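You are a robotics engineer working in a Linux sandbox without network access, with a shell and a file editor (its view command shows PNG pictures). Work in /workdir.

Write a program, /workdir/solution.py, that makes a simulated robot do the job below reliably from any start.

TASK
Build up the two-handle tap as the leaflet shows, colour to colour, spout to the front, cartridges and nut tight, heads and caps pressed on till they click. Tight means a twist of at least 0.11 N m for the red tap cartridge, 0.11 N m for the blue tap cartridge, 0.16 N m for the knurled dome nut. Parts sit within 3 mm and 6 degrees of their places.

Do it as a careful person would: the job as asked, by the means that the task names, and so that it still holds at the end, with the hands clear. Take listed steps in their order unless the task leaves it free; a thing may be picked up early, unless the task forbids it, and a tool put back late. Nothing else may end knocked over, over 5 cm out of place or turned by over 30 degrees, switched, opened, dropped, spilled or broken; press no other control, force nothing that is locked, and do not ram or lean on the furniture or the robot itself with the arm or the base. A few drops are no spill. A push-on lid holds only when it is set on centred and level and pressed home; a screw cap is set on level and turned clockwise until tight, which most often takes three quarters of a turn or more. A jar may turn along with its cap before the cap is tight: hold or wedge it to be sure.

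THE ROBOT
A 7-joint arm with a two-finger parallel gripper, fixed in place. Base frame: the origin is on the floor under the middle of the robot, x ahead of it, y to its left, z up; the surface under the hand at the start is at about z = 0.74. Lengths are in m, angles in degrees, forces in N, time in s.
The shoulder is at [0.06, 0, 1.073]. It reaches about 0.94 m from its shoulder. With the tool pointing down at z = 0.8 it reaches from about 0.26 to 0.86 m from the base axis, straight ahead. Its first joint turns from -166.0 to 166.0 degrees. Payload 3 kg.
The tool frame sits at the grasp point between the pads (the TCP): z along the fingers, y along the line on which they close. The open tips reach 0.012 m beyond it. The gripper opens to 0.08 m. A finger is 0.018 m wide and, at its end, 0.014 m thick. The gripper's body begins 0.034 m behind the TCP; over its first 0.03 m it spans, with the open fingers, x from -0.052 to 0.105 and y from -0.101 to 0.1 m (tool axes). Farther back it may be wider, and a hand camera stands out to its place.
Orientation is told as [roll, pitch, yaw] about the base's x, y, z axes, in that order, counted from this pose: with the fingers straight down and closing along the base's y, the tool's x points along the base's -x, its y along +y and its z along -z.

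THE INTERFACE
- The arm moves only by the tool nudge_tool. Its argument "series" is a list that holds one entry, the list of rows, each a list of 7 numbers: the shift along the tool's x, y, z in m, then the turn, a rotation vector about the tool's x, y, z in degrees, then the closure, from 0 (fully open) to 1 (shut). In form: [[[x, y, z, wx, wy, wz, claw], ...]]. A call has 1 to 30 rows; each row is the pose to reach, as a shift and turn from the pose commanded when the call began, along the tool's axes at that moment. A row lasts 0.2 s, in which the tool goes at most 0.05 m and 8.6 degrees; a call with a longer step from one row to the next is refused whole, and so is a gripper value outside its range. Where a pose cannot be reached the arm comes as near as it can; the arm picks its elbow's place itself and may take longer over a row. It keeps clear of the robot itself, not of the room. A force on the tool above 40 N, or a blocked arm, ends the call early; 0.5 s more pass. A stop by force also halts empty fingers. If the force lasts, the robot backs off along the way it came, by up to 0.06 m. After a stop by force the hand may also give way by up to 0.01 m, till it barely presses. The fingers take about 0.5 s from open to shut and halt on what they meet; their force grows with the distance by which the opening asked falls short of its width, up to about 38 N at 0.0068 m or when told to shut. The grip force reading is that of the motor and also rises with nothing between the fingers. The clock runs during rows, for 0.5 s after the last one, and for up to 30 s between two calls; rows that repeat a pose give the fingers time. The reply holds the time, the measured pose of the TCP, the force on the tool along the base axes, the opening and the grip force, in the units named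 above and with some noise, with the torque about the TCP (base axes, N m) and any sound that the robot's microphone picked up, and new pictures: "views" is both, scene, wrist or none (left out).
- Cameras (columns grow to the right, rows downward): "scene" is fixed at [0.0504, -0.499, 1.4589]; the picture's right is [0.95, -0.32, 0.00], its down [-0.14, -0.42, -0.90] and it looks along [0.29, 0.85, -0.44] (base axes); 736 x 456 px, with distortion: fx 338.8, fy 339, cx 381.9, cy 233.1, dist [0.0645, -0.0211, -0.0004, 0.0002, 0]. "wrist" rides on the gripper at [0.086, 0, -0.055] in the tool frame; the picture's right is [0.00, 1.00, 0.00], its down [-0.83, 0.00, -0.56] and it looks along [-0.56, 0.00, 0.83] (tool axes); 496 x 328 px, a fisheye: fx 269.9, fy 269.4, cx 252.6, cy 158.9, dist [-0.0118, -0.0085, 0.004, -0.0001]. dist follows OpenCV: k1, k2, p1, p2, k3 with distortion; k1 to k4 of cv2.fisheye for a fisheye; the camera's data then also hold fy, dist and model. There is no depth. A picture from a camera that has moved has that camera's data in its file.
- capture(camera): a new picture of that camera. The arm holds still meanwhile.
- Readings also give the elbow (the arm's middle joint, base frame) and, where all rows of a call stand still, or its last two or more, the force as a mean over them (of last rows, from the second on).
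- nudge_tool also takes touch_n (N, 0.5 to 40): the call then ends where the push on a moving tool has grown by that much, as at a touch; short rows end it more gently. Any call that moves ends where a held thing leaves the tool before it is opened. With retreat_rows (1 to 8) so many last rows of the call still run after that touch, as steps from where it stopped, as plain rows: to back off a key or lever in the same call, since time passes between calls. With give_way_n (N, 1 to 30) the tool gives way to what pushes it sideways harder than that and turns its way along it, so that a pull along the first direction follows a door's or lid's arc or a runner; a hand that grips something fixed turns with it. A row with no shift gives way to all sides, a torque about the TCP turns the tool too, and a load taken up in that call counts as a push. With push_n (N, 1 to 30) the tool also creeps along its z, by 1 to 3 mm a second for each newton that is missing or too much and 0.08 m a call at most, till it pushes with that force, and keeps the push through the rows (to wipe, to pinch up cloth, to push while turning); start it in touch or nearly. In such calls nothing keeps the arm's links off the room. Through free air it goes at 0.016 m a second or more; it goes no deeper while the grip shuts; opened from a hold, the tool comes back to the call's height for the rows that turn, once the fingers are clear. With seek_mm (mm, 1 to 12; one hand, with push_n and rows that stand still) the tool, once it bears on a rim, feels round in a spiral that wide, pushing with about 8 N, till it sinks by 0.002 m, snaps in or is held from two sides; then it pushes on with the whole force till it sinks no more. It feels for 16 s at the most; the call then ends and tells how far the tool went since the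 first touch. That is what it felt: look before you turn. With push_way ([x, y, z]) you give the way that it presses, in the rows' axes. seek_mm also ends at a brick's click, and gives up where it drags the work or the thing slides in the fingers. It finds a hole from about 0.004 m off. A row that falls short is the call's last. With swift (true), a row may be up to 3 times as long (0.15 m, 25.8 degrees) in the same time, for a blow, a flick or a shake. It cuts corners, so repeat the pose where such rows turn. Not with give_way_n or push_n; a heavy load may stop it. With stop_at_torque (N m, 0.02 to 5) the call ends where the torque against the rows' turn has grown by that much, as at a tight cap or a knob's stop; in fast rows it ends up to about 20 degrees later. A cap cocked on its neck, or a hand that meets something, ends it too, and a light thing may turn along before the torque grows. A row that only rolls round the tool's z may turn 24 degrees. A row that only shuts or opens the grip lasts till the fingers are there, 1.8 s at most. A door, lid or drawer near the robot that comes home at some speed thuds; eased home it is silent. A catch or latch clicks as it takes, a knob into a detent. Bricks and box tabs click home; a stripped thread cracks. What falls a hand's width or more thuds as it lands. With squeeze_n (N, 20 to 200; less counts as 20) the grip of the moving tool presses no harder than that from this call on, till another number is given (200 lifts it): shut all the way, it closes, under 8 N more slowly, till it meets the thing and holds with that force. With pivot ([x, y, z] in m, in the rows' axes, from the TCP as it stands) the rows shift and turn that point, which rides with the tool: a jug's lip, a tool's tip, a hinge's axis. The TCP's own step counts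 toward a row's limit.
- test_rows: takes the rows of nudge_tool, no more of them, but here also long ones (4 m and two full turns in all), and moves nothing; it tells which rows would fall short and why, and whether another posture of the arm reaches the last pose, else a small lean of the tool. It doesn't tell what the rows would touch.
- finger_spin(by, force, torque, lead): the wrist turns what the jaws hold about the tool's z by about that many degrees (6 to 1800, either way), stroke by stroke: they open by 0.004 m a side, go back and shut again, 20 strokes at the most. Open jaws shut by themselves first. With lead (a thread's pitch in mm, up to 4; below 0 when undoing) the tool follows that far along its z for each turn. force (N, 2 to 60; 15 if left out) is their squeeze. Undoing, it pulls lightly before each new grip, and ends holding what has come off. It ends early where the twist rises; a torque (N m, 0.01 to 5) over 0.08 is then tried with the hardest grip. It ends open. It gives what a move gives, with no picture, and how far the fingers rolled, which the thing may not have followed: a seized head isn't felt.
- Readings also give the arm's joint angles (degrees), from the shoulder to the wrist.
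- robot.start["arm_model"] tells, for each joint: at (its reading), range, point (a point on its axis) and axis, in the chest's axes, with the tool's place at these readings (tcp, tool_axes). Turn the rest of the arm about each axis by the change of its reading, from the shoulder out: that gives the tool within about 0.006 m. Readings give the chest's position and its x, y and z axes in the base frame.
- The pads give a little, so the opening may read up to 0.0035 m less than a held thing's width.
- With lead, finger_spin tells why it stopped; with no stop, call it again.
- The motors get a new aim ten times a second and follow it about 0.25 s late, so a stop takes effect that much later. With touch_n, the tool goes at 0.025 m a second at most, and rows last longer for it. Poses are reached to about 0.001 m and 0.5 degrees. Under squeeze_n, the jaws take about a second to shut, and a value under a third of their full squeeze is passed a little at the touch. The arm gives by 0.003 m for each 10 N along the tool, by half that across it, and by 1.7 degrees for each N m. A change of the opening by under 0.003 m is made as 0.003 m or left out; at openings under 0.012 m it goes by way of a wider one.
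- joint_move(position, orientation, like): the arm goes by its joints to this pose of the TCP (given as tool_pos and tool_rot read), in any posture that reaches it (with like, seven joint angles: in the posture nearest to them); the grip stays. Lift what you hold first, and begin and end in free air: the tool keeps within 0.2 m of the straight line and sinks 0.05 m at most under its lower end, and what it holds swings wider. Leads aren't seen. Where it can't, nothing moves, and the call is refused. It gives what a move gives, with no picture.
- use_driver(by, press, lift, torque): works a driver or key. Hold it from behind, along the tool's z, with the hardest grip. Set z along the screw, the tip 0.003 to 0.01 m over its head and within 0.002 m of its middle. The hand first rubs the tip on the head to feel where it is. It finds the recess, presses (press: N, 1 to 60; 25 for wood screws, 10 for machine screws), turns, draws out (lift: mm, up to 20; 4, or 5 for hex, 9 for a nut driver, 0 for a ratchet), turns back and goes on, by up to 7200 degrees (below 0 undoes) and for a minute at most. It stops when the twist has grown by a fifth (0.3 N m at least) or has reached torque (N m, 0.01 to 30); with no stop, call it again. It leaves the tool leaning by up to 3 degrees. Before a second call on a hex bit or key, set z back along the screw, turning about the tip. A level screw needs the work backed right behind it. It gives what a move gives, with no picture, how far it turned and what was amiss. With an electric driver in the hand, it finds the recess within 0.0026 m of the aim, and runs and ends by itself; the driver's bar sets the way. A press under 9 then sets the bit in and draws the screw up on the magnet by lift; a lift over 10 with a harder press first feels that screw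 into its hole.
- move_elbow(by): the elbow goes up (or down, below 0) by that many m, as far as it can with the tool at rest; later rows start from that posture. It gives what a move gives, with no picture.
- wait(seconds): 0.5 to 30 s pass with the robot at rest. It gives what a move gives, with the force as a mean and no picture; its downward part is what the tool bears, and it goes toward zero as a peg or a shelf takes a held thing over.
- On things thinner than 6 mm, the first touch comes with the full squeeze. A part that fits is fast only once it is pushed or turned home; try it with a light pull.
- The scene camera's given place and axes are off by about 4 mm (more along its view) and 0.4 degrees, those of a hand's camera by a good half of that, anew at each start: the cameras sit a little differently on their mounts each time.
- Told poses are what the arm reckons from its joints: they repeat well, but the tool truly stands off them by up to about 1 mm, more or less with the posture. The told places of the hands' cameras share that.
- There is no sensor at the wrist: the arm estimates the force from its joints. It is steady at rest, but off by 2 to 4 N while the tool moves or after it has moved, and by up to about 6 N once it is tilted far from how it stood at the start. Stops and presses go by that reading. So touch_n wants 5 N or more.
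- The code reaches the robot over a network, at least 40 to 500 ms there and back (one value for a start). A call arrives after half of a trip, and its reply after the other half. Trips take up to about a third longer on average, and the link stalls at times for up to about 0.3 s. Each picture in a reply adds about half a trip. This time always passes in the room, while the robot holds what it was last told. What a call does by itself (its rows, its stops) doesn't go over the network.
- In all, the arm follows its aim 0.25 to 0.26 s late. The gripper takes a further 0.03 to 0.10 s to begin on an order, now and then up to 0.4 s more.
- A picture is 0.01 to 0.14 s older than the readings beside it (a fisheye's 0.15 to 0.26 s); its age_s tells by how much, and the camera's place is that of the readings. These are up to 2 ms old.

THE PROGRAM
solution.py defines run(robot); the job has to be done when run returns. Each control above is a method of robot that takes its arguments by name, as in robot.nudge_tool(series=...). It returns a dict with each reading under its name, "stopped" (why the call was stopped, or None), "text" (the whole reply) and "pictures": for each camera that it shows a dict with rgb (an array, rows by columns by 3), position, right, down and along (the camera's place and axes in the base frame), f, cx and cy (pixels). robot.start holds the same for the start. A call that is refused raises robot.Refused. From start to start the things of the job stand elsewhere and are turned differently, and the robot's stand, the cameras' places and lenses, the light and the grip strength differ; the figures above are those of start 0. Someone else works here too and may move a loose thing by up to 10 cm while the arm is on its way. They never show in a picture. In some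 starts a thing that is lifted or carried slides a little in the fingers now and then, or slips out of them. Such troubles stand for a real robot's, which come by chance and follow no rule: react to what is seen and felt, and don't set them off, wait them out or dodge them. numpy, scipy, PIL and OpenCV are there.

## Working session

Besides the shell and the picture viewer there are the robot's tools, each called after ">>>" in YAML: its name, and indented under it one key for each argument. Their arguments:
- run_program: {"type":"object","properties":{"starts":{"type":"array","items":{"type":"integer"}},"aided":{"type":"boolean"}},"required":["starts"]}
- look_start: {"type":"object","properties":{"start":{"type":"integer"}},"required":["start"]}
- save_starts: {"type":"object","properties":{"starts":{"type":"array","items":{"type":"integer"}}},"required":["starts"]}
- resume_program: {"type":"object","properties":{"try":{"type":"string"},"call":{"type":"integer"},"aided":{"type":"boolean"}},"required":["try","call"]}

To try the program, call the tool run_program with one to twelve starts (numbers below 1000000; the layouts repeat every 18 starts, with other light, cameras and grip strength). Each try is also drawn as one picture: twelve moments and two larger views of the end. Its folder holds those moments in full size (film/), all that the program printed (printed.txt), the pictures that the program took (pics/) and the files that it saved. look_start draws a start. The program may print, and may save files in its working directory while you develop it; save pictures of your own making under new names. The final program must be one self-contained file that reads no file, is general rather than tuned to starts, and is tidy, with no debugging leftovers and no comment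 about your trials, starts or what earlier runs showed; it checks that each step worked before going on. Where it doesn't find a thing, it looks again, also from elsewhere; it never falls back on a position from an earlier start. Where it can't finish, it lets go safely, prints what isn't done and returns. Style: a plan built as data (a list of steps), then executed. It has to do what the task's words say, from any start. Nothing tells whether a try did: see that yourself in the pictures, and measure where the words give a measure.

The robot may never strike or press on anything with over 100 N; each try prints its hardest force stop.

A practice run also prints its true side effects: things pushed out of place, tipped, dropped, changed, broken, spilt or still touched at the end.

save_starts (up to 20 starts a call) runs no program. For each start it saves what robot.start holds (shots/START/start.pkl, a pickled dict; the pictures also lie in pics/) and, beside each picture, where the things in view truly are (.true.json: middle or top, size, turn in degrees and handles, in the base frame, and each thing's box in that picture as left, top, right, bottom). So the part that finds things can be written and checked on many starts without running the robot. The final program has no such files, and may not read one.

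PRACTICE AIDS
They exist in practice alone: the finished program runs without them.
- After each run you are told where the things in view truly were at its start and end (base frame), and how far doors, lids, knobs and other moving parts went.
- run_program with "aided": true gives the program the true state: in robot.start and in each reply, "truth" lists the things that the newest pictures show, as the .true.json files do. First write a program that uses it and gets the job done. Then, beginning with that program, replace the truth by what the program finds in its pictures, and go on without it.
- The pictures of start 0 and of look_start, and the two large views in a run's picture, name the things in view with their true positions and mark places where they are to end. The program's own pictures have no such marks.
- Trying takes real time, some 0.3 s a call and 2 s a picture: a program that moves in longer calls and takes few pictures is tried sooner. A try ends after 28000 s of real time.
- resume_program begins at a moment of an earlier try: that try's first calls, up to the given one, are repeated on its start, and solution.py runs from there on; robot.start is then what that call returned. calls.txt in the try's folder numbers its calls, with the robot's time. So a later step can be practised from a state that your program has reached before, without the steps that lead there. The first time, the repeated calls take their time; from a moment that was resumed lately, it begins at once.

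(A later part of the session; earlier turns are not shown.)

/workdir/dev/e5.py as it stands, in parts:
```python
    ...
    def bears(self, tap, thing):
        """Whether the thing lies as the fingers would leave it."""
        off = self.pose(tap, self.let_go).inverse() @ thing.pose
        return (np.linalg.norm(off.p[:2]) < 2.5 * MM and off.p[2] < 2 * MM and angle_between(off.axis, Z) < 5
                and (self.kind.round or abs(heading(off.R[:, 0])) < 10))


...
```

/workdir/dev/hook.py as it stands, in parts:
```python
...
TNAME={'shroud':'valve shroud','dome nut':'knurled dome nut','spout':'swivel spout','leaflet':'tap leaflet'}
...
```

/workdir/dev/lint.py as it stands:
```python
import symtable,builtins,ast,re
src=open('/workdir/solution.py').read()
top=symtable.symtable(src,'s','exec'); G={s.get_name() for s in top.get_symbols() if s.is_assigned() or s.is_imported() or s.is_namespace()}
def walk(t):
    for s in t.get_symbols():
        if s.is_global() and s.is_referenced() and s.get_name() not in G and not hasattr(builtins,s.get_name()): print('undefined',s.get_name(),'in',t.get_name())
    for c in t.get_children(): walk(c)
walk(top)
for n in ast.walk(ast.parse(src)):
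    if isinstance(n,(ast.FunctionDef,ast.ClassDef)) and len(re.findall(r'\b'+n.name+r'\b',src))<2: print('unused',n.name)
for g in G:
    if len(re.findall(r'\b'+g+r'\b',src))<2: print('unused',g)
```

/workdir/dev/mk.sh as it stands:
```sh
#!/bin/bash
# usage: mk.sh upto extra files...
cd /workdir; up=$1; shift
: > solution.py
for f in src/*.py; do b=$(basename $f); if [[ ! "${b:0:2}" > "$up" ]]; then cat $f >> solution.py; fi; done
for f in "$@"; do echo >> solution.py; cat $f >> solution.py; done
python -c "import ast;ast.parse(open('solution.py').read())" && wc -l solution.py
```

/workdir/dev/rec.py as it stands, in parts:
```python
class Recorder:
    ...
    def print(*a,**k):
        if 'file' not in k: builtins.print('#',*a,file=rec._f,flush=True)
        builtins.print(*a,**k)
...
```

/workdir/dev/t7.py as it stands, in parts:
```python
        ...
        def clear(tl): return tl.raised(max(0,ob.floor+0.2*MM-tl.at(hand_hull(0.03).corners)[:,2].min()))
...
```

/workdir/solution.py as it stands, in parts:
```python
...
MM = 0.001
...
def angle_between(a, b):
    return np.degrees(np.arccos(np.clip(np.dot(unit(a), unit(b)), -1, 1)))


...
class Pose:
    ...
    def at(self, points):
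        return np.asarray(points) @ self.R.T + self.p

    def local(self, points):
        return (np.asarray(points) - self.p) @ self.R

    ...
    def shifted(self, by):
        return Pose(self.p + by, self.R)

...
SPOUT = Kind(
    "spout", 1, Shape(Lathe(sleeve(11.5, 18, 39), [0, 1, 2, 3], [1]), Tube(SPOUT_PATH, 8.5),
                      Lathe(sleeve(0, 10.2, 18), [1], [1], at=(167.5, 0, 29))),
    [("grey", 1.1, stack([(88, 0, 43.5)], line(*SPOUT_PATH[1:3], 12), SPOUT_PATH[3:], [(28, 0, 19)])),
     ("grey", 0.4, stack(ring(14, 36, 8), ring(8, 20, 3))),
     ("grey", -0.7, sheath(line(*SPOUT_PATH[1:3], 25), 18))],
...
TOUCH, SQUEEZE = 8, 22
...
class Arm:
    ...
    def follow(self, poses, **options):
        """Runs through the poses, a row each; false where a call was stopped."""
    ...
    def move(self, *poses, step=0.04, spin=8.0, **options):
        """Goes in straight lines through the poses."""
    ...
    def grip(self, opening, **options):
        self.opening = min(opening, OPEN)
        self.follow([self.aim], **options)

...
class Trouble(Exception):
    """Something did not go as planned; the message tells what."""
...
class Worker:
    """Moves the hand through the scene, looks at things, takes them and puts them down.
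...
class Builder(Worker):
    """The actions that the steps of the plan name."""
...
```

```bash
cd /workdir; cat src/10_head* src/40_arm* src/60_scene*
```

```text
"""Builds up the two-handle tap as its leaflet shows.

The robot finds the tap, calibrates its hand camera on it, maps the loose parts and then works
through PLAN. Lengths are in m and angles in degrees; the shapes of the parts are given in mm.
"""
import contextlib
import functools
import heapq
import itertools
from collections import namedtuple

import cv2
import numpy as np
from scipy.spatial import cKDTree
from scipy.spatial.transform import Rotation

MM = 0.001
X, Y, Z = np.eye(3)


def unit(v):
    v = np.asarray(v, float)
    return v / (np.linalg.norm(v, axis=-1, keepdims=True) + 1e-12)


def turn(axis, degrees):
    return Rotation.from_rotvec(unit(axis) * degrees, degrees=True).as_matrix()


def twist(vector):
    """Rotation matrix of a rotation vector in radians."""
    return cv2.Rodrigues(np.asarray(vector, float))[0]


def angle_between(a, b):
    return np.degrees(np.arccos(np.clip(np.dot(unit(a), unit(b)), -1, 1)))


def swing(a, b):
    """The shortest rotation that takes direction a to direction b."""
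    axis = np.cross(a, b)
    if np.linalg.norm(axis) < 1e-9:
        axis = np.cross(a, X if abs(unit(a)[0]) < 0.9 else Y)
    return turn(axis, angle_between(a, b))


def heading(v):
    return np.degrees(np.arctan2(v[1], v[0]))


def wrap(degrees):
    return (degrees + 180) % 360 - 180


class Pose:
    """A place p and axes R."""

    def __init__(self, p=(0, 0, 0), R=np.eye(3)):
        self.p, self.R = np.array(p, float), np.array(R, float)

    def __matmul__(self, other):
        return Pose(self.at(other.p), self.R @ other.R)

    def at(self, points):
        return np.asarray(points) @ self.R.T + self.p

    def local(self, points):
        return (np.asarray(points) - self.p) @ self.R

    def inverse(self):
        return Pose(-self.p @ self.R, self.R.T)

    def shifted(self, by):
        return Pose(self.p + by, self.R)

    def raised(self, by):
        return self.shifted(Z * by)

    def turned(self, R, about=None):
        about = self.p if about is None else about
        return Pose(about + R @ (self.p - about), R @ self.R)

    @property
    def axis(self):
        return self.R[:, 2]



# ---------------------------------------------------------------- the arm

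DOWN = np.diag([-1.0, 1.0, -1.0])
SHOULDER = np.array([0.06, 0.0, 1.073])
OPEN = 0.08
TOUCH, SQUEEZE = 8, 22
SHORT = "out of reach"
CAMERA, CAMERA_LOOK = np.array([0.086, 0, -0.055]), unit([-0.56, 0, 0.83])


def hand(yaw, pitch=0.0, roll=0.0):
    """Tool axes. The camera looks along the heading yaw; a pitch below 0 lifts its look."""
    return Rotation.from_euler("xyz", [roll, pitch, yaw], degrees=True).as_matrix() @ DOWN


def rotation_vector(R):
    return Rotation.from_matrix(R).as_rotvec()


def dot(a, b):
    return np.sum(a * b, -1)


def yaw_of(p, R):
    """The yaw of tool poses, counted on through the range of the last joint, and that range's middle."""
    middle = np.degrees(np.arctan2(p[..., 1], p[..., 0] - SHOULDER[0])) + 45
    yaw = np.degrees(np.arctan2(-R[..., 1, 0] - R[..., 0, 1], R[..., 1, 1] - R[..., 0, 0]))
    return middle + wrap(yaw - middle), middle


def lean_and_spin(tool):
    """The tool's axes as a lean from straight down and a yaw."""
    return rotation_vector(swing(-Z, tool.axis)), yaw_of(tool.p, tool.R)[0]


def between(a, b, step, spin):
    """Poses from a (left out) to b, at most step and spin apart."""
    (lean_a, yaw_a), (lean_b, yaw_b) = lean_and_spin(a), lean_and_spin(b)
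    degrees = np.hypot(np.degrees(np.linalg.norm(lean_b - lean_a)), yaw_b - yaw_a)
    degrees *= 1 + 0.2 * np.linalg.norm(lean_a + lean_b)
    count = int(max(1, np.ceil(np.linalg.norm(b.p - a.p) / step), np.ceil(degrees / spin)))
    return [Pose(a.p + (b.p - a.p) * t, twist(lean_a + (lean_b - lean_a) * t) @ hand(yaw_a + (yaw_b - yaw_a) * t))
            for t in np.arange(1, count + 1) / count]


def wrist_centre(p, R):
    """Where the forearm ends when it leans toward the shoulder."""
    axis = R[..., 2]
    flange = p - 0.207 * axis
    home = SHOULDER - flange
    return flange + 0.088 * unit(home - dot(home, axis)[..., None] * axis)


def strain(p, R):
    """How awkward tool poses are for the arm: 0 at ease, infinite out of reach."""
    upper, fore, axis = 0.3266, 0.3928, R[..., 2]
    wrist = wrist_centre(p, R) - SHOULDER
    span = np.linalg.norm(wrist, axis=-1)
    dip = (np.arcsin(-wrist[..., 2] / span) + np.radians(12.1)
           + np.arccos(np.clip((span ** 2 + fore ** 2 - upper ** 2) / (2 * span * fore), -1, 1)))
    under = -unit(wrist * [1, 1, 0]) * np.sin(dip)[..., None] - Z * np.cos(dip)[..., None]
    bend = np.degrees(np.arcsin(np.clip(dot(axis, under), -1, 1)))
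    lean = np.degrees(np.arccos(np.clip(-axis[..., 2], -1, 1)))
    yaw, middle = yaw_of(p, R)
    cost = (lean / 25 + 2 * ramp(lean, 50, 72) + ((yaw - middle + 20) / 130) ** 2 + 2 * ramp(bend, 5, -30)
            + 0.6 * ramp(abs(span - 0.456), 0.225, 0.257))
    able = (span > 0.2) & (span < 0.713) & (abs(yaw - middle) < 140) & (bend > -30) & (lean < 72)
    return np.where(able, cost, np.inf)


def reachable(tool):
    return strain(tool.p, tool.R) < np.inf


def viewpoint(target, yaw, pitch, distance):
    """The tool pose from which the hand's camera looks at the target."""
    R = hand(yaw, pitch)
    return Pose(target - R @ (CAMERA + distance * CAMERA_LOOK), R)


class Arm:
    """The robot's controls, in terms of poses in the base frame.

    tool is the measured pose and aim the commanded one, which rows start from.
    """

    def __init__(self, robot):
        self.robot, self.opening, self.camera, self.snaps = robot, OPEN, Camera(), 0
        self.read(robot.start)

    def read(self, reply, aim=None):
        roll, pitch, yaw = reply["tool_rot"]
        self.tool = Pose(reply["tool_pos"], hand(yaw, pitch, roll))
        self.width, self.force = reply["gripper_width"], np.array(reply["wrist_force"])
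        self.torque, self.text, self.pictures = np.array(reply["wrist_torque"]), reply["text"], reply.get("pictures")
        self.joints, self.time = reply["joint angles"], reply["time"]
        self.stopped = reply["stopped"] or (SHORT if SHORT in self.text else None)
        self.snaps += any(word in str(reply.get("heard")) for word in ("snap", "click"))
        self.aim = aim if aim and not self.stopped else self.tool

    def rows(self, poses):
        steps = [self.aim.inverse() @ pose for pose in poses]
        claw = float(np.clip(1 - self.opening / OPEN, 0, 1))
        return [[*s.p.tolist(), *np.degrees(rotation_vector(s.R)).tolist(), claw] for s in steps]

    def follow(self, poses, **options):
        """Runs through the poses, a row each; false where a call was stopped."""
        for i in range(0, len(poses), 30):
            part = poses[i:i + 30]
            self.read(self.robot.nudge_tool(series=[self.rows(part)], **options), part[-1])
            if self.stopped:
                return False
        return True

    def can(self, *poses):
        """Whether the joints allow the way through the poses."""
        way = [pose for a, b in zip((self.aim,) + poses, poses) for pose in between(a, b, 0.3, 50)]
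        try:
            return "fall short" not in self.robot.test_rows(series=[self.rows(way)])["text"]
        except self.robot.Refused:
            return False

    def trust(self, share):
        """In free air the measured pose tells where the commanded one has drifted to."""
        off = self.aim.inverse() @ self.tool
        self.aim = self.aim @ Pose(share * off.p, twist(share * rotation_vector(off.R)))

    def move(self, *poses, step=0.04, spin=8.0, halts=1, **options):
        """Goes in straight lines through the poses, and halts for so many rows at each corner."""
        way = []
        for a, b in zip((self.aim,) + poses, poses):
            way += way[-1:] * halts + between(a, b, step, spin)
        done = self.follow(way, **options)
        self.trust(0.4)
        return done

    def settle(self, pose, within=0.45 * MM):
        """Steps up and back until the joints' friction leaves the tool straight over the pose."""
        for _ in range(3):
            if np.linalg.norm((self.tool.p - pose.p)[:2]) < within or self.stopped:
                break
            self.follow([pose.raised(1.5 * MM), pose, pose], touch_n=TOUCH)
            self.trust(0.6)

    def grip(self, opening, **options):
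        self.opening = min(opening, OPEN)
        self.follow([self.aim], **options)

    def push(self, force, poses=(), **options):
        """Presses straight down, standing still or while running through the poses."""
        self.follow(poses or [self.aim] * 8, push_n=force, push_way=(-self.aim.R[2]).tolist(), **options)
        self.aim = self.tool

    def look(self):
        self.follow([self.aim], views="wrist")
        return View(self.pictures["wrist"], self.camera, self.tool, self.width)


# ---------------------------------------------------------------- the room and what the hand may touch

def hand_boxes(width):
    """Boxes round the hand, in the tool frame, each widened by the room that it wants."""
    w = width / MM / 2
    fingers = [((-9.5, w, -6), (9.5, w + 14.5, 12), 0.5), ((-10, w + 5, -14), (10, w + 22, -6), 1.5),
               ((-11, w + 10, -34), (11, w + 27, -14), 2)]
    boxes = fingers + [((a[0], -b[1], a[2]), (b[0], -a[1], b[2]), room) for a, b, room in fingers] + [
        ((-21, -102, -50), (21, 102, -33), 1.5), ((-34, -104, -105), (36, 104, -47), 3),
        ((-52, -22, -72), (-20, 17, -43), 2), ((78, -14, -75), (95, 14, -47), 3),
        ((70, -15, -100), (105, 15, -55), 3), ((30, -20, -110), (80, 20, -72), 3),
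        ((-45, -45, -150), (45, 45, -105), 5), ((-58, -58, -280), (58, 58, -150), 8)]
    return np.array([(np.subtract(a, room), np.add(b, room)) for a, b, room in boxes]) * MM


class Hull:
    """Boxes that move together, each given by its lowest and highest corner."""

    def __init__(self, boxes, corners=None):
        low, high = np.array(boxes, np.float32).transpose(1, 2, 0)[..., None]
        self.middles, self.halves = (low + high) / 2, (high - low) / 2
        self.low, self.high = low.min(1), high.max(1)
        self.corners = corners
        if corners is None:
            self.corners = np.array([corner for box in boxes for corner in itertools.product(*np.transpose(box))])

    def gap(self, pose, points, far):
        """The least distance of the points from the boxes, up to far; below 0 inside."""
        q = np.float32(pose.R.T) @ np.asarray(points, np.float32).T - np.float32(pose.p @ pose.R)[:, None]
        q = q[:, np.all((q > self.low - far) & (q < self.high + far), 0)]
        x, y, z = np.abs(q[:, None] - self.middles) - self.halves
        return float(np.maximum(np.maximum(x, y), z).min(initial=far))

    def rise(self, pose, points, margin):
        """How far the boxes, widened by margin, must rise to be over all the points; below 0 where they may sink."""
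        up = np.float32(pose.R[2] + 1e-7)[:, None, None]
        q = np.float32(pose.R.T) @ points.T - np.float32(pose.p @ pose.R)[:, None]
        middles, halves = (q[:, None] - self.middles) / up, (self.halves + np.float32(margin)) / abs(up)
        first, last = (middles - halves).max(0), (middles + halves).min(0)
        return float(last[first < last].max(initial=-1))


@functools.cache
def hand_hull(width):
    return Hull(hand_boxes(width))


@functools.cache
def load_hull(kind):
    skins = [piece.skin() for piece in kind.shape.pieces]
    return Hull([(skin.min(0), skin.max(0)) for skin in skins], kind.shape.skin[::3])


class Obstacles:
    """Points and walls to keep clear of, over a floor. A wall is (point, normal toward the free side).

    mishaps are tool poses at which something went wrong.
    """

    FAR, WRIST = 0.02, 0.068

    def __init__(self, points, walls, floor, mishaps):
        self.points, self.floor, self.mishaps = np.asfortranarray(points, np.float32), floor, mishaps
        self.normals = np.array([normal for _, normal in walls]).reshape(-1, 3)
        self.offsets = np.array([point @ normal for point, normal in walls])

    def gap(self, pose, hull, over_floor=0.0):
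        """The room round a hull. It has to keep over_floor above the floor."""
        corners = pose.at(hull.corners)
        if corners[:, 2].min() < self.floor + over_floor:
            return -1.0
        walls = (corners @ self.normals.T - self.offsets).min(initial=1)
        return walls if walls < 0 else min(walls, hull.gap(pose, self.points, self.FAR))

    def tops(self):
        """The highest point in each small square of the ground plan, and a tree to find them by."""
        points = self.points[np.argsort(-self.points[:, 2])]
        points = points[np.unique(points[:, :2] // (3 * MM), axis=0, return_index=True)[1]]
        return points, cKDTree(points[:, :2])

    def rise(self, pose, hull, aside, over):
        """How far a hull must rise to be so far over the floor and over all that is under it or just beside it."""
        (points, tree), corners = self.tops, pose.at(hull.corners)
        low, high = corners[:, :2].min(0), corners[:, :2].max(0)
        near = points[tree.query_ball_point((low + high) / 2, (high - low).max() / 2 + 2 * aside, p=np.inf)]
        return over + max(hull.rise(pose, near, aside) - aside, self.floor - corners[:, 2].min())

    def hand_gap(self, tool, width, over_floor=0.0):
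        gap = self.gap(tool, hand_hull(round(width, 4)), over_floor)
        if gap < 0 or tool.axis[2] < -0.95:
            return gap
        wrist = wrist_centre(tool.p, tool.R)
        nearest = np.linalg.norm(self.points - wrist, axis=1).min(initial=wrist[2] - self.floor)
        return min(gap, nearest - self.WRIST)

    def qualms(self, tool):
        """The cost of doing again what went wrong before."""
        return sum(3 * ramp(np.degrees(np.linalg.norm(rotation_vector(tool.R @ other.R.T))), 50, 15)
                   for other in self.mishaps if np.linalg.norm((tool.p - other.p)[:2]) < 0.015)


class Scene:
    """The tap, the table with its walls, the things on it and the clutter that is no part of the job.

    falls tells, for each kind of thing that may have fallen, where the hand was at that time;
    searched are the places where the thing that is missing now was looked for in vain.
    """

    AREA = (-0.52, -0.36), (0.52, 0.32)

    def __init__(self, tap):
        self.tap, self.sides, self.walls, self.leaflet, self.things, self.mishaps = tap, [], [], [], [], []
        self.clutter, self.falls, self.searched = np.zeros((0, 3)), {}, []

    def update(self, views):
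        """Maps anew all that isn't on the tap."""
        volume = Volume(views, self.tap, *self.AREA)
        if not self.sides:
            self.corners = volume.table_corners()
            self.sides = [((a + b) / 2, unit(self.corners.mean(0) - (a + b) / 2))
                          for a, b in zip(self.corners, np.roll(self.corners, 1, 0))]
            self.walls = sorted(self.sides, key=lambda side: np.linalg.norm(side[0] - SHOULDER))[1:]
        behind = volume.footprint(self.tap.at(patch([-0.3, 0.3], [0.04, 0.2], 0)), 0)
        self.leaflet = detect(volume, views, [LEAFLET], behind) or self.leaflet
        free = volume.footprint(self.corners, 0) & ~volume.footprint(self.tap.at(TAP_BODY.skin), 0)
        for leaflet in self.leaflet:
            free &= ~volume.footprint(leaflet.skin, 0.004)
        self.things = [thing for thing in self.things if not thing.loose]
        self.things += detect(volume, views, self.missing(), free, self.things)
        middle = self.corners.mean(0)
        free &= volume.footprint(middle + [0.95, 0.92, 1] * (self.corners - middle), 0)
        for thing in (*self.things, *self.leaflet):
            free &= ~volume.footprint(thing.skin, 0.01 + 0.1 * min(thing.kind.size, 0.15))
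        self.clutter = volume.clutter(free)

    def recognise(self, thing, views, reach):
        """The thing's pose, in any attitude within reach of its place, and how well the views agree with it."""
        kind, middle = thing.kind, self.tap.local(thing.middle)[:2]
        volume = Volume(views, self.tap, middle - reach, middle + reach)
        others, around = [other for other in self.things if other is not thing], cKDTree(self.obstacles([thing]).points)

        def possible(pose):
            skin = self.tap.local(pose.at(kind.shape.skin))
            sunk = np.any([skin[:, 2] < -2 * MM] + [piece.holds(skin + MM * Z) for piece in TAP_BODY.pieces], 0)
            return sunk.mean() < 0.03 and not any(Thing(kind, pose).overlaps(other) for other in others)

        def steady(pose):
            skin = pose.at(kind.shape.skin)
            borne = skin[:, 2] < min(skin[:, 2].min() + 1.5 * MM, self.tap.p[2] + 4 * MM)
            feet = np.float32(skin - pose.at(kind.middle))[borne | (around.query(skin)[0] < 3.5 * MM), :2] / MM
            return len(feet) and cv2.pointPolygonTest(cv2.convexHull(feet), (0, 0), True) > -4

        def doubt(pose):
            return kind.round * (0.045 * (pose.axis[2] < 0.99999) + 0.15 * (not steady(pose)) + (not possible(pose)))

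        free = volume.footprint(self.corners, 0)
        for other in (*self.leaflet, *(other for other in others if other.kind in HANDLES)):
            free &= ~volume.footprint(other.skin, 0.002)
        if kind.round:
            places = volume.patches(kind.probes[0][0], free)
            props = stack(self.tap.at(TAP_BODY.skin), *(other.skin for other in others if other.kind not in HANDLES))
            under = cKDTree(props[:, :2]).query_ball_point(places[:, :2], 0.007)
            places = [[*place[:2], props[near, 2].max(initial=place[2])] for place, near in zip(places, under)]
            guesses = tumbles(kind, places, views, possible)
        else:
            guesses = [other.pose for other in detect(volume, views, [kind], free, others)]
        results = [refine(kind, pose, views, (6, 4, 3, 2, 2, 1.5, 1.5)) for pose in (thing.pose, *guesses)]
        return max(((pose, fits - doubt(pose)) for pose, fits in results), key=lambda result: result[1])

    def suspects(self, kind):
        """Places at which a thing that isn't on the map may lie: where it fell, the clutter, the open table."""
        start = self.falls.get(kind, self.tap.p)
        table = self.tap.at(patch(np.arange(-0.45, 0.46, 0.05), np.arange(-0.3, 0.26, 0.05), 0))
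        table = table[np.min([(table - point) @ normal for point, normal in self.sides], 0) > 0.04]
        rated = [(np.linalg.norm(point - start) + extra, point)
                 for points, extra in ((self.clutter, 0), (table, 0.25)) for point in points]
        places = [start] * (kind in self.falls)
        for _, point in sorted(rated, key=lambda place: place[0]):
            if all(np.linalg.norm((point - place)[:2]) > 0.085 for place in places + self.searched):
                places.append(point)
        return [np.array([*place[:2], self.tap.p[2]]) for place in places[:8]]

    def missing(self):
        return [kind for kind in KINDS for _ in range(kind.count - sum(thing.kind is kind for thing in self.things))]

    def loose(self, kind):
        return [thing for thing in self.things if thing.kind is kind and thing.loose]

    def obstacles(self, without=(), also=()):
        things = [thing for thing in (*self.leaflet, *self.things, *also) if thing not in without]
        points = np.concatenate([self.tap.at(TAP_BODY.skin), self.clutter] + [thing.skin for thing in things])
        return Obstacles(points, self.walls, self.tap.p[2], self.mishaps)
```

```bash
cd /workdir; cat src/65_grips*; cat src/35_parts*; cat dev/t_cf.py; nproc
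```

```text
# ---------------------------------------------------------------- grips

class Handle:
    """A round stretch of a thing that the pads can pinch. They keep beyond its start, by one of the slides.

    A rough handle holds the thing well enough to move it, but not to fit it.
    """

    def __init__(self, start, end, width, slides=(0,), rough=False, cost=0):
        self.points = line(start, end, 0.5) * MM
        self.axis = unit(np.subtract(end, start))
        self.width, self.slides, self.rough, self.cost = width * MM, np.array(slides) * MM, rough, cost

    def tools(self, pose):
        """Places and axes of the tool round the handle, and the points that the pads should cover."""
        points, axis = pose.at(self.points), pose.R @ self.axis
        level = unit(np.cross(axis, Z if abs(axis[2]) < 0.999 else pose.p - SHOULDER))
        spin, pitch, slide = combinations(np.radians(range(0, 360, 10)), np.radians(range(-180, 180, 5)), self.slides)
        y = level * np.cos(spin) + np.cross(axis, level) * np.sin(spin)
        z = np.cross(y, axis) * np.sin(pitch) - axis * np.cos(pitch)
        p = points[0] + axis * (slide + 12 * MM * abs(np.cos(pitch)) + 9.5 * MM * abs(np.sin(pitch)))
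        return p, np.stack([np.cross(y, z), y, z], -1), points


class Ends:
    """The two ends of a round thing that lies on its side; pinching them gets it out of a tight place."""

    rough, cost = True, 1

    def __init__(self, length, width):
        self.length, self.width = length * MM, width * MM

    def tools(self, pose):
        tip, along = pose.at(self.length * Z), unit(pose.axis * [1, 1, 0]) * (abs(pose.axis[2]) < 0.5)
        way, skew, pitch, aside = combinations([-1, 1], [-0.12, 0, 0.12], np.radians(range(-30, 31, 5)),
                                               range(-6, 7, 3))
        along = unit(along + skew * np.cross(along, Z))
        y, across = along * way, np.cross(along, Z)
        z = across * np.sin(pitch) - Z * np.cos(pitch)
        p = tip - along * (self.width / 2 - MM) + across * aside * MM
        return p, np.stack([np.cross(y, z), y, z], -1), line(tip - 2 * MM * Z, tip + 4 * MM * Z, 0.5 * MM)


def combinations(*ranges):
    return [column.reshape(-1, 1) for column in np.meshgrid(*ranges)]


def waist(low, high, width, **options):
    return Handle((0, 0, low), (0, 0, high), width, **options)


HANDLES = {BASE_RING: [waist(1.5, 6.5, 50)], GLIDE_RING: [waist(1.5, 5, 36)], SHROUD: [waist(11, 19, 41)],
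           NUT: [waist(2.5, 14, 36), Ends(24, 25.5)],
           SPOUT: [waist(18, 39, 36), waist(29, 39, 36, cost=3), Handle(*SPOUT_PATH[1:3], 17, range(0, 81, 16), True),
                   Handle(*SPOUT_PATH[2:4], 17, rough=True)]}
for hue in ("red", "blue"):
    HANDLES.update({HEAD[hue]: [waist(7, 25, 44), Ends(28, 29.5)], CAP[hue]: [waist(7.7, 12.8, 22)],
                    CARTRIDGE[hue]: [waist(18, 29.5, 21, slides=(0, 2, 4)),
                                     waist(31, 40, 14.2, slides=(0, 2), rough=True),
                                     waist(12, 1, 18.6, rough=True), Ends(53.5, 55.5)]})
BALANCE = {SPOUT: np.array([72, 0, 38]) * MM}
TABLE_ROOM = 0.7 * MM

Grip = namedtuple("Grip", "cost tool handle opening")
Goal = namedtuple("Goal", "cost pose")
Swing = namedtuple("Swing", "grip pivot arc pivots sweep")


def grips(thing, handles, spare, floor):
    """The ways to hold a thing where it lies, with the jaws wider than it by spare; the cheapest first."""
    found = []
    for handle in handles:
        p, R, points = handle.tools(thing.pose)
        p, R, back = np.repeat(p, 2, 0), np.repeat(R, 2, 0), np.tile([0, 3 * MM], len(p))
        y, opening = R[..., 1], handle.width + spare
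        lowest = p[:, 2] + (R[:, 2] @ hand_hull(opening).corners.T).min(1)
        up = unit(Z - y * y[:, 2:])
        p = p + up * (back + np.maximum(TABLE_ROOM + floor - lowest, 0) / (up[:, 2] + 1e-6))[:, None]
        cost = strain(p, R) + 2 * abs(y[:, 2]) + 0.2 * back / MM
        p, R, cost = (a[cost < np.inf] for a in (p, R, cost))
        on_pad = (points - p[:, None]) @ R / MM
        depth = np.minimum(9.5 - abs(on_pad[..., 0]), 8.75 - abs(on_pad[..., 2] - 3.25))
        bite = 0.5 * ramp(depth, 0, 3).sum(1)
        lever = np.linalg.norm((p - thing.pose.at(BALANCE.get(thing.kind, thing.kind.middle)))[:, :2], axis=1)
        cost = cost + handle.cost + 3 / (bite + 0.1) + handle.rough * (1 + lever / 0.025)
        found += [Grip(cost[k], Pose(p[k], R[k]), handle, opening) for k in np.flatnonzero(bite > 0.8)]
    return sorted(found, key=lambda grip: grip.cost)


def off(tool, by=0.025):
    """The pose from which the open fingers slide straight onto their place."""
    return tool.shifted(by * unit(Z - tool.R[:, 1] * tool.R[2, 1]))


def access(tool, opening, obstacles, own):
    """The cost of coming down to a tool pose round a thing with the skin own; infinite if it is barred."""
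    least = Obstacles.FAR
    for pose in (tool, off(tool, 0.012), *(off(tool).raised(z) for z in (0, 0.025, 0.05, 0.09))):
        least = min(least, obstacles.hand_gap(pose, opening))
        if least < 0 or hand_hull(opening).gap(pose, own, 0.0) < 0 or not reachable(pose):
            return np.inf
    return 2 * ramp(least, 6 * MM, 0) + 0.5 * ramp(least, 15 * MM, 0) + obstacles.qualms(tool)


def transfers(thing, goals, obstacles, rough=False):
    """Pairs of a grip and a goal with which the hand can move the thing there, the cheapest first."""
    handles = [handle for handle in HANDLES[thing.kind] if rough or not handle.rough]
    options = [grip._replace(cost=grip.cost + extra) for spare, extra in ((10 * MM, 0), (5 * MM, 1))
               for grip in grips(thing, handles, spare, obstacles.floor)]
    if not goals or not options:
        return
    goal_costs = np.array([goal.cost for goal in goals])
    goal_p, goal_R = np.array([goal.pose.p for goal in goals]), np.array([goal.pose.R for goal in goals])
    skin, tie, known = thing.skin, itertools.count(), {}
    queue = [(grip.cost, next(tie), grip, None, None) for grip in options]
    heapq.heapify(queue)
    while queue:
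        cost, _, grip, choices, goal = heapq.heappop(queue)
        held = thing.pose.inverse() @ grip.tool
        if goal:
            yield cost, grip, goal
        elif choices is None:
            p, R = goal_p + goal_R @ held.p, goal_R @ held.R
            costs = goal_costs + strain(p, R)
            costs[p[:, 2] + (R[:, 2] @ hand_hull(grip.opening).corners.T).min(1) < obstacles.floor] = np.inf
            if costs.min() < np.inf:
                closed = hand_hull(grip.handle.width + 2 * MM).gap(grip.tool, skin, 0.0) >= 0
                costs += cost + (access(grip.tool, grip.opening, obstacles, skin) if closed else np.inf)
                choices = [(costs[k], goals[k]) for k in np.argsort(costs)[:60] if costs[k] < np.inf]
        else:
            (_, goal), *choices = choices
            tool = goal.pose @ held
            key = grip.handle, *np.rint([*tool.p * 2000, *tool.R.ravel() * 50])
            if key not in known:
                known[key] = access(tool, grip.handle.width + 6 * MM, obstacles, goal.pose.at(thing.kind.shape.skin))
            cost += known[key]
            if cost < np.inf:
                heapq.heappush(queue, (cost, next(tie), grip, None, goal))
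        if choices:
            heapq.heappush(queue, (choices[0][0], next(tie), grip, choices, None))


def spots(scene, thing, attitude, obstacles, count=3, apart=0.07, side=0):
    """Goals on free and handy parts of the table for a thing with these axes, turned any way.

    With a side of 1 or -1 they lie, if they can, before that end of the tap.
    """
    kind, ground = thing.kind, cKDTree(obstacles.points[::3, :2])
    places = scene.tap.at(patch(np.arange(-0.36, 0.37, 0.02), np.arange(-0.3, 0.05, 0.02), 0))
    handy = (abs(np.linalg.norm((places - SHOULDER)[:, :2], axis=1) - 0.58) / 0.15
             + np.linalg.norm(places - thing.middle, axis=1))
    if side:
        handy += 15 * np.linalg.norm(places - scene.tap.at([0.13 * side, -0.11, 0]), axis=1)
    stands, goals = kind.round and abs(attitude[2, 2]) > 0.99, []
    for yaw in range(0, 360, 10 if stands else 30):
        R = turn(Z, yaw) @ attitude
        skin = (kind.shape.skin - kind.middle) @ R.T
        if not goals or not stands:
            outline = places[:, None] + skin[cv2.convexHull(np.float32(skin[:, :2]), returnPoints=False)[::2, 0]]
            outline = np.concatenate([outline, (outline + np.roll(outline, 1, 1)) / 2, places[:, None]], 1)
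            room = ground.query(outline[..., :2], distance_upper_bound=0.08)[0].min(1)
            inside = np.min([(outline - point) @ normal for point, normal in scene.sides], (0, 2))
            costs = handy + 4 * ramp(np.minimum(room, inside + 0.02), 0.06, 0.015)
            best = []
            for k in np.argsort(costs):
                if min(room[k], inside[k]) > 0.015 and np.all(np.linalg.norm(places[best] - places[k], axis=1) > apart):
                    best.append(k)
        goals += [Goal(costs[k], Pose(places[k] - R @ kind.middle - Z * skin[:, 2].min(), R)) for k in best[:count]]
    return goals


def ease(thing, goals, obstacles):
    """The cost of the best way to fit a thing at one of the goals."""
    return next(transfers(thing, goals, obstacles), [np.inf])[0]


def tipped(tool, pivot, degrees):
    """The tool pose turned about the line on which the fingers close, through a point in the tool's frame."""
    return tool.turned(turn(tool.R[:, 1], degrees), tool.at(pivot))


def over_table(tool, floor, opening=0.04):
    return tool.raised(max(0, floor + TABLE_ROOM - tool.at(hand_hull(opening).corners)[:, 2].min()))


def swings(thing, obstacles):
    """Ways to turn a toppled round thing toward upright where it lies, the cheapest first.

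    The pads take it with their corners, so that it can be made to pivot between them.
    """
    kind, handle, tilt, floor = thing.kind, HANDLES[thing.kind][0], angle_between(thing.pose.axis, Z), obstacles.floor
    inverted, pivots = tilt > 135, tilt > 115 and kind not in CAP.values()
    point = thing.pose.at(Z * (3 * MM if pivots else handle.points[0 if inverted else -5, 2]))
    if np.linalg.norm((obstacles.points - point)[:, :2], axis=1).min() < kind.size + 8 * MM:
        return
    options, opening = [], handle.width + 10 * MM
    for first, end in ((-36, 50), (-30, 50), (-22, 50), (50, -36), (44, -36), (36, -36)):
        arc, pivot = np.clip(end - first, -tilt, tilt), np.array([-5 * np.sign(first), 0, 8.5]) * MM
        if abs(arc) < (80 if inverted else min(tilt - 22, 80)):
            continue
        for yaw in range(0, 360, 10) if inverted else [heading(-arc * thing.pose.axis)]:
            tool = Pose(point - hand(yaw, first) @ pivot, hand(yaw, first))
            low = tool.raised(floor + kind.shape.pieces[0].radius - point[2] - 3 * MM * pivots)
            sweep = [tipped(low, pivot, arc * t) for t in (1, 0.8, 0.6, 0.4, 0.15)]
            sweep = sweep if pivots else [over_table(pose, floor) for pose in sweep]
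            cost = sum(strain(pose.p, pose.R) for pose in (tool, sweep[0])) - abs(arc) / 10
            if over_table(tool, floor).p[2] < tool.p[2] + 1.2 * MM and cost < np.inf:
                options.append(Swing(Grip(cost, over_table(tool, floor), handle, opening), pivot, arc, pivots, sweep))
    for option in sorted(options, key=lambda option: option.grip.cost):
        if (all(obstacles.hand_gap(pose, opening) > 0 for pose in option.sweep)
                and access(option.grip.tool, opening, obstacles, thing.skin) < 4):
            yield option


def fingertips(thing, way, obstacles):
    """Tool poses from which the shut fingers can move a thing that way, with their costs; the cheapest first.

    They press on top of an upright thing, on a ring's leading rim, and stand behind any other thing.
    """
    skin, corners, options = thing.skin, hand_hull(0.0).corners, []
    if thing.level:
        rim = thing.kind.shape.pieces[0].radius - 5 * MM if thing.kind in (BASE_RING, GLIDE_RING) else 0
        points, own = [[*(thing.middle + rim * way)[:2], skin[:, 2].max() - 4 * MM]], skin[:0]
    else:
        rear = np.array([*skin[np.argmin(skin @ way), :2], obstacles.floor + 1.5 * MM])
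        points, own = [rear + aside * MM * np.cross(Z, way) for aside in (0, 3, -3, 6, -6, 9, -9)], skin
    for yaw, pitch, roll in itertools.product(range(0, 360, 15 if thing.level else 90),
                                              (0, 10, -10, -20, -30, -42, -55),
                                              (0, 18, -18, 30, -30, 40, -40) if thing.level else [0]):
        R = hand(heading(way) + yaw, pitch, roll)
        tips = corners[corners[:, 2] > -7 * MM] @ R.T
        toe = tips[tips[:, 2] < tips[:, 2].min() + MM].mean(0)
        toe += way * (not thing.level) * (np.max((tips - toe) @ way) + 3 * MM)
        options += [(strain(point - toe, R) + abs(roll) / 20 + k / 3, Pose(point - toe, R))
                    for k, point in enumerate(points)]
    for cost, tool in sorted(options, key=lambda option: option[0]):
        cost += access(tool, 0.0, obstacles, own) if cost < np.inf else 0
        if cost < np.inf:
            yield cost, tool


def shoves(thing, obstacles):
    """Ways to slide a thing over the table with the shut fingers: (cost, first tool pose, shift)."""
    skin, near = thing.skin[::2], cKDTree(obstacles.points)
    tight = min(near.query(skin)[0].min(), 3 * MM) - MM
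    for bearing in range(0, 360, 15 if thing.level else 5):
        way = turn(Z, bearing) @ X
        starts = functools.cache(lambda: list(itertools.islice(fingertips(thing, way, obstacles), 25)))
        for length in (0.025, 0.045, 0.07, 0.1):
            path = np.linspace(0, length, 8)[:, None] * way
            swept = skin + path[:, None]
            if near.query(swept)[0].min() < tight or np.min(swept[-1] @ obstacles.normals.T - obstacles.offsets) < 0:
                break
            for cost, tool in starts():
                if (all(obstacles.hand_gap(tool.shifted(shift), 0.0) >= 0 for shift in path)
                        and reachable(tool.shifted(path[-1]))):
                    yield cost + length / 0.02 + 3 * (1 - abs(thing.pose.axis @ way)), tool, way * length
                    break


# ---------------------------------------------------------------- the tap and its parts

TABLE = 0.74


def sleeve(inner, outer, height):
    return [(inner, 0), (outer, 0), (outer, height), (inner, height)]


def dome(radius, height, wider, higher):
    """Facets of a quarter of an ellipse about (radius, height)."""
    return [(radius + wider * np.cos(t), height + higher * np.sin(t), heading([higher * np.cos(t), wider * np.sin(t)]))
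            for t in np.linspace(0, np.pi / 2, 14)]


BOSSES = [Lathe(sleeve(10, 15.7, 14.8), [1, 2, 3], [1], at=(u, 0, 44)) for u in (-90, 90)]
POST = Lathe([(0, 0), (10.7, 0), (10.7, 47.9), (9.3, 49.2), (5.5, 49.2), (5.5, 61.6), (4.7, 62.4), (0, 62.4)],
             [1, 2, 6], [1], at=(0, 0, 44))
MARKS = [Box((u - 18.3, -42.4, 18), (u + 18.3, -31.6, 18)) for u in (-90, 90)]
TAP = Shape(*BOSSES, POST, *MARKS)
TAP_BODY = Shape(*BOSSES, POST, Box((-140, -45, 0), (140, 45, 18)), Box((-118, -29, 18), (118, 29, 44)))


def patch(xs, ys, z):
    return np.array(list(itertools.product(xs, ys, [z])), float)


def stack(*points):
    return np.concatenate(points)


def sheath(path, radius):
    """Points round a line of points."""
    return stack(*(p + ring(radius, 0, 6) @ swing(Z, q - p).T for p, q in zip(path[:-1], path[1:])))


def lying(yaws, pitch=0, roll=0, low=0, high=0):
    """Ways to rest: axes, and the lowest and highest place of the origin."""
    return [(turn(Z, yaw) @ turn(Y, pitch) @ turn(X, roll), low * MM, max(low, high) * MM) for yaw in yaws]


UPRIGHT = lying([0])
SLIDING, TURNING, TUMBLING = np.array([[1, 1, 0, 0, 0, 0], [1, 1, 0, 0, 0, 1], [1, 1, 1, 1, 1, 1]])


class Kind:
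    """A kind of loose thing, and how it is told in pictures.

    probes are (colour, weight, points in mm); the very first point is the one searched for.
    rests are the ways in which it is laid out, freedom tells which shifts and turns are open in them,
    and tilts are those in which it may lie after a fall.
    """

    def __init__(self, name, count, shape, probes, rests=UPRIGHT, freedom=SLIDING, tilts=(0, 20, 95, 180)):
        self.name, self.count, self.shape = name, count, shape
        self.rests, self.freedom, self.tilts = rests, freedom, tilts
        self.probes = [(colour, weight, np.array(points, float) * MM) for colour, weight, points in probes]
        low, high = shape.skin.min(0), shape.skin.max(0)
        self.middle, self.size = (low + high) / 2, np.linalg.norm(high - low) / 2
        self.round = len(shape.pieces) == 1 and isinstance(shape.pieces[0], Lathe)
        self.ends = np.array([0 * Z, high[2] * Z] if self.round else [low, high])

    def changes(self, pose):
        """The shifts and turns, six numbers each and of their likely size, that the pose may need."""
        at_rest = any(abs(pose.axis[2] - level) < 1e-5 for level in (-1, *(R[2, 2] for R, _, _ in self.rests)))
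        changes = np.diag(np.repeat([3 * MM, 3 * MM / self.size], 3))
        if self.round and not at_rest:
            changes[3:, 3:] = changes[3:, 3:] @ pose.R.T
            return changes[:5]
        return changes[np.flatnonzero(self.freedom if at_rest else TUMBLING)]


BASE_RING = Kind(
    "base ring", 2, Shape(Lathe([(16.1, 0), (25, 0), (25, 6.5), (22.5, 8), (16.1, 8)], [0, 1, 2, 4], [1])),
    [("grey", 1, ring(20, 8, 16)), ("table", 0.5, ring(8, 4, 6)), ("grey", -0.5, ring(31, 6, 12))],
    tilts=(0, 25, 60, 90))
GLIDE_RING = Kind(
    "glide ring", 2, Shape(Lathe(sleeve(11.3, 18, 5), [0, 1, 2, 3], [1])),
    [("grey", 1, ring(14.6, 4, 12)), ("table", 0.5, ring(4, 4, 4)), ("grey", -0.5, ring(23, 4, 12))],
    tilts=(0, 25, 60, 90))
SHROUD = Kind(
    "shroud", 2, Shape(Lathe([(17.5, 0), (20.5, 0), (20, 18), (18, 25), (13.2, 32), (7.8, 32), (7.8, 29), (17, 22)],
                             [0, 1, 4, 5], [1, 2, 3])),
    [("grey", 1, ring(11, 32, 12)), ("dark", 0.5, ring(3, 32, 4)), ("grey", -0.5, ring(25, 28, 12))])
NUT = Kind(
    "dome nut", 1, Mirror(Lathe([(6, 0), (18, 0), (18, 17), (15.5, 21), (10, 24), (0, 24), (0, 12), (6, 12)], [0], []),
                          [(18, 0, -90), *((18, z, 0) for z in range(0, 17, 2)), *dome(2.3, 15.5, 15.1, 7.5)]),
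    [("grey", 1.5, stack(ring(3, 20, 3), ring(11, 20, 9))), ("dark", -0.5, ring(3, 24, 4)),
     ("grey", -0.5, ring(22, 20, 12))])
HEAD_SHAPE = Shape(Lathe([(0, 0), (22, 0), (22, 25), (19, 28), (8.8, 28), (8.8, 21), (0, 21)], [1, 3, 4], [1],
                         marks=[(4, 0), (22, 15.3), (22, 23.3)]))
CAP_SHAPE = Shape(Lathe([(0, 0), (7.6, 0), (7.6, 6.6), (11, 6.6), (11, 12.8), (6, 14.2), (0, 14.5)], [1, 3, 4], [1, 3]))
CARTRIDGE_SHAPE = Shape(Lathe([(0, 0), (9.3, 0), (9.3, 13.5), (12, 13.5), (12, 16), (10.3, 16), (10.3, 29.5),
                               (7.1, 29.5), (7.1, 40), (4, 40), (4, 53.5), (0, 53.5)],
                              [1, 3, 4, 7, 8, 10], [1, 5, 7, 9]))
HEAD, CAP, CARTRIDGE = {}, {}, {}
for hue, other in (("red", "blue"), ("blue", "red")):
    HEAD[hue] = Kind(f"{hue} head", 1, HEAD_SHAPE, [
        ("grey", 1.3, stack(ring(17, 28, 12), ring(4, 28, 3))), ("grey", -0.5, ring(28, 28, 12)),
        (hue, 1, ring(22, 20, 16)), (other, -1, ring(22, 20, 16))])
    CAP[hue] = Kind(f"{hue} cap", 1, CAP_SHAPE, [
        (hue, 1.5, stack(ring(2, 12, 2), ring(7, 12, 8))), (hue, -1, ring(16, 12, 12))], tilts=(0, 63, 90, 180))
    CARTRIDGE[hue] = Kind(f"{hue} cartridge", 1, CARTRIDGE_SHAPE, [
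        ("brass", 1, line((0, 0, 20), (0, 0, 14), 3)), (hue, 1.5, line((0, 0, 33), (0, 0, 37), 3)),
        (other, -1.5, line((0, 0, 33), (0, 0, 37), 3)), ("brass", 0.3, line((0, 0, 46), (0, 0, 51), 3)),
        ("brass", -0.5, stack(ring(17, 20, 6), ring(13, 40, 6)))],
        lying([0], low=3) + lying(range(0, 360, 10), 102, low=15.5), TURNING, tilts=(0, 70, 102))

SPOUT_PATH = np.array([(18, 0, 19), (40, 0, 19), (136, 0, 68), (160.3, 0, 68), (167.5, 0, 53.5), (167.5, 0, 47)])
SPOUT = Kind(
    "spout", 1, Shape(Lathe(sleeve(11.5, 18, 39), [0, 1, 2, 3], [1]), Tube(SPOUT_PATH, 8.5),
                      Lathe(sleeve(0, 10.2, 18), [1], [1], at=(167.5, 0, 29))),
    [("grey", 1.1, stack([(88, 0, 43.5)], line(*SPOUT_PATH[1:3], 12), SPOUT_PATH[3:], [(28, 0, 19)])),
     ("grey", 0.4, stack(ring(14, 36, 8), ring(8, 20, 3))),
     ("grey", -0.7, sheath(line(*SPOUT_PATH[1:3], 25), 18))],
    [rest for way in ((0, 0, 14), (12, 0, 4), (17, 0, 18), (14, 25, 8, 20), (14, -25, 8, 20),
                      (2, 80, 12, 24), (2, -80, 12, 24))
     for rest in lying(range(0, 360, 6), *way)], TUMBLING)
BLOCK = Kind(
    "valve block", 1, Shape(Box((-50, -28, 0), (50, 28, 16))),
    [("wood", 1.5, stack(patch([0], [0], 16), patch([-44, -15, 15, 44], [-22, 22], 16))),
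     ("wood", -1, stack(patch([-40, 0, 40], [-37, 37], 16), patch([-59, 59], [-20, 0, 20], 16)))],
    lying(range(0, 180, 6)), TURNING)
REST = Kind(
    "spout rest", 1, Shape(Box((-30, -77, 0), (30, 106, 14)), Box((-22, -106, 0), (22, -77, 46)),
                           Lathe(sleeve(0, 9.5, 18), [2], [1], at=(0, 82, 14))),
    [("wood", 1.5, stack(patch([-23, 23], range(0, 101, 33), 12), patch([-23, 23], [-35, -70], 12),
                         patch([-15, 15], [-85, -100], 44))),
     ("wood", -1, stack(patch([-39, 39], range(-100, 101, 40), 12), patch([-20, 20], [115], 12)))],
    lying(range(0, 360, 5)), TURNING)
LEAFLET = Kind(
    "leaflet", 1, Shape(Box((-210, 0, 0), (210, 328, 0), spacing=10)),
    [("table", 1, patch([-190, -160, 160, 190], [-4], 6)), ("table", 1, patch([-222, 222], [0, 15], 0)),
     ("table", -1, patch(range(-200, 201, 50), [12], 0)), ("table", -1, patch([-200, 200], [12, 30, 60], 0))],
    lying(range(-20, 21, 2), roll=54), TURNING)
KINDS = [BLOCK, REST, SPOUT, BASE_RING, GLIDE_RING, SHROUD, NUT, *CARTRIDGE.values(), *HEAD.values(), *CAP.values()]
from dv import *; load_src()
start=loadrun('049_start2')['start']
def risk_of(w,th,grip,goal):
    w.load,w.hold=th,grip.tool.inverse()@th.pose; w.arm.aim=grip.tool; w.arm.opening=0; w.arm.width=grip.handle.width
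    obs=w.scene.obstacles([th]); goal=goal@w.hold.inverse(); lw=w.low_way(goal,obs)
    if not lw: w.load=None; return -1
    way=[w.arm.aim,*lw,goal]; P=[p for a,b in zip(way,way[1:]) for p in between(a,b,0.006,4)]
    r=sum(np.linalg.norm(b.p-a.p)*min(4,w.risk(b,obs)) for a,b in zip(P,P[1:])); w.load=None
    return round(r*1e3)
for st in map(int,sys.argv[1:]):
    sc,V,T=getscene(st); w=Builder(FakeRobot(start)); w.scene=sc; out=[]; t=time.time()
    def shift(thing,goals):
        way=w.choose([thing],goals,rough=True)
        if way.grip:
            out.append(f"[{thing.kind.name} {(sc.tap.local(thing.middle)[:2]*1e3).round()}>{(sc.tap.local(way.goal.pose.p)[:2]*1e3).round()} r{risk_of(w,thing,way.grip,way.goal.pose.raised(0.012))}]"); thing.pose=way.goal.pose
        else: out.append(f"[{thing.kind.name} stays]")
        return way.grip is not None
    w.shift=shift
    for k,step in enumerate(PLAN):
        if step.action=='clear_front': w.clear_front(step); out.append(f'{time.time()-t:.0f}s')
        if step.action not in ('lay','screw_on','click_on'): continue
        th=sc.loose(step.kind)[0]
        if k>5 and step.kind is not SPOUT:
            way=w.choose(sc.loose(step.kind),step.goals(sc.tap)); th=way.thing
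            if k>9: out.append(f"{step.kind.name} c{way.cost:.1f} r{way.grip and risk_of(w,th,way.grip,way.goal.pose.raised((step.entry-step.let_go)*MM+0.016))}")
        th.pose,th.loose=step.pose(sc.tap,step.seat),False
    print(st,*out,flush=True)
2
```

```bash
cd /workdir; cat > dev/chaos2.py <<'E'
_dice=np.random.default_rng(); _dropped=set(); _FITS=[]
_refine2=refine
def refine(*a,**k):
    r=_refine2(*a,**k); _FITS.append(r); return r
_perched=Builder.perched
def _perched2(self,step,dry=False):
    _FITS.clear(); n=len(self.arm.robot._pics)
    thing=_perched(self,step)
    pose,fits=max(_FITS,key=lambda r:r[1]); tap=self.scene.tap
    tr=self.arm.robot._last.get('truth') or []; tr=tr['things'] if isinstance(tr,dict) else tr; k=step.kind; m=pose.at(k.middle)
    t=min((t for t in tr if t['name']==TNAME.get(k.name,k.name)),key=lambda t:np.linalg.norm(t['centre']-m),default=None)
    print('PERCH','dry' if dry else 'real',k.name,step.u,step.seat,f'pics {n}..{len(self.arm.robot._pics)} fits {fits:.2f} foot',(tap.local(pose.p)*1e3).round(1),'tilt',round(angle_between(pose.axis,Z)),'bears',thing and step.bears(tap,thing),'true',t and ((tap.local(np.array(t['centre']))*1e3).round(),round((t["foot_top_z"][0]-0.74)*1e3,1),t['tilt']))
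    if dry and thing: self.scene.things.remove(thing)
    return thing
Builder.perched=_perched2
_insert=Builder.insert
def _insert2(self,step,**k):
    if step not in _dropped and _dice.random()<0.25: _perched2(self,step,True)
    self._step=step
    try: return _insert(self,step,**k)
    finally: self._step=None
Builder.insert=_insert2
_goto=Worker.goto
def _goto2(self,goal,opening=None):
    _goto(self,goal,opening)
    step=getattr(self,'_step',None)
    if self.load and step and self.load.kind is step.kind and step not in _dropped and np.linalg.norm(((goal@self.hold).p-step.pose(self.scene.tap,0).p)[:2])<0.005:
        _dropped.add(step)
        if _dice.random()<0.2 and step.kind is not SPOUT:
            arm=self.arm
            arm.move(goal.shifted([*_dice.normal(0,1.0,2)*MM,_dice.uniform(-12,0)*MM]),touch_n=TOUCH)
            print('DROP',step.kind.name,'call',arm.robot._n,(self.scene.tap.local((arm.tool@self.hold).p)*1e3).round())
            arm.grip(arm.width+6*MM); arm.follow([arm.aim]*3)
            raise Trouble('dropped')
Worker.goto=_goto2
E
dev/mk.sh 99; python dev/lint.py; awk 'length>120' solution.py | head; cp solution.py old/solution_pre051.py; dev/mk.sh 99 dev/hook.py dev/chaos2.py dev/rec.py
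```

```text
2183 solution.py
unused run
unused __matmul__
unused run
2324 solution.py
```

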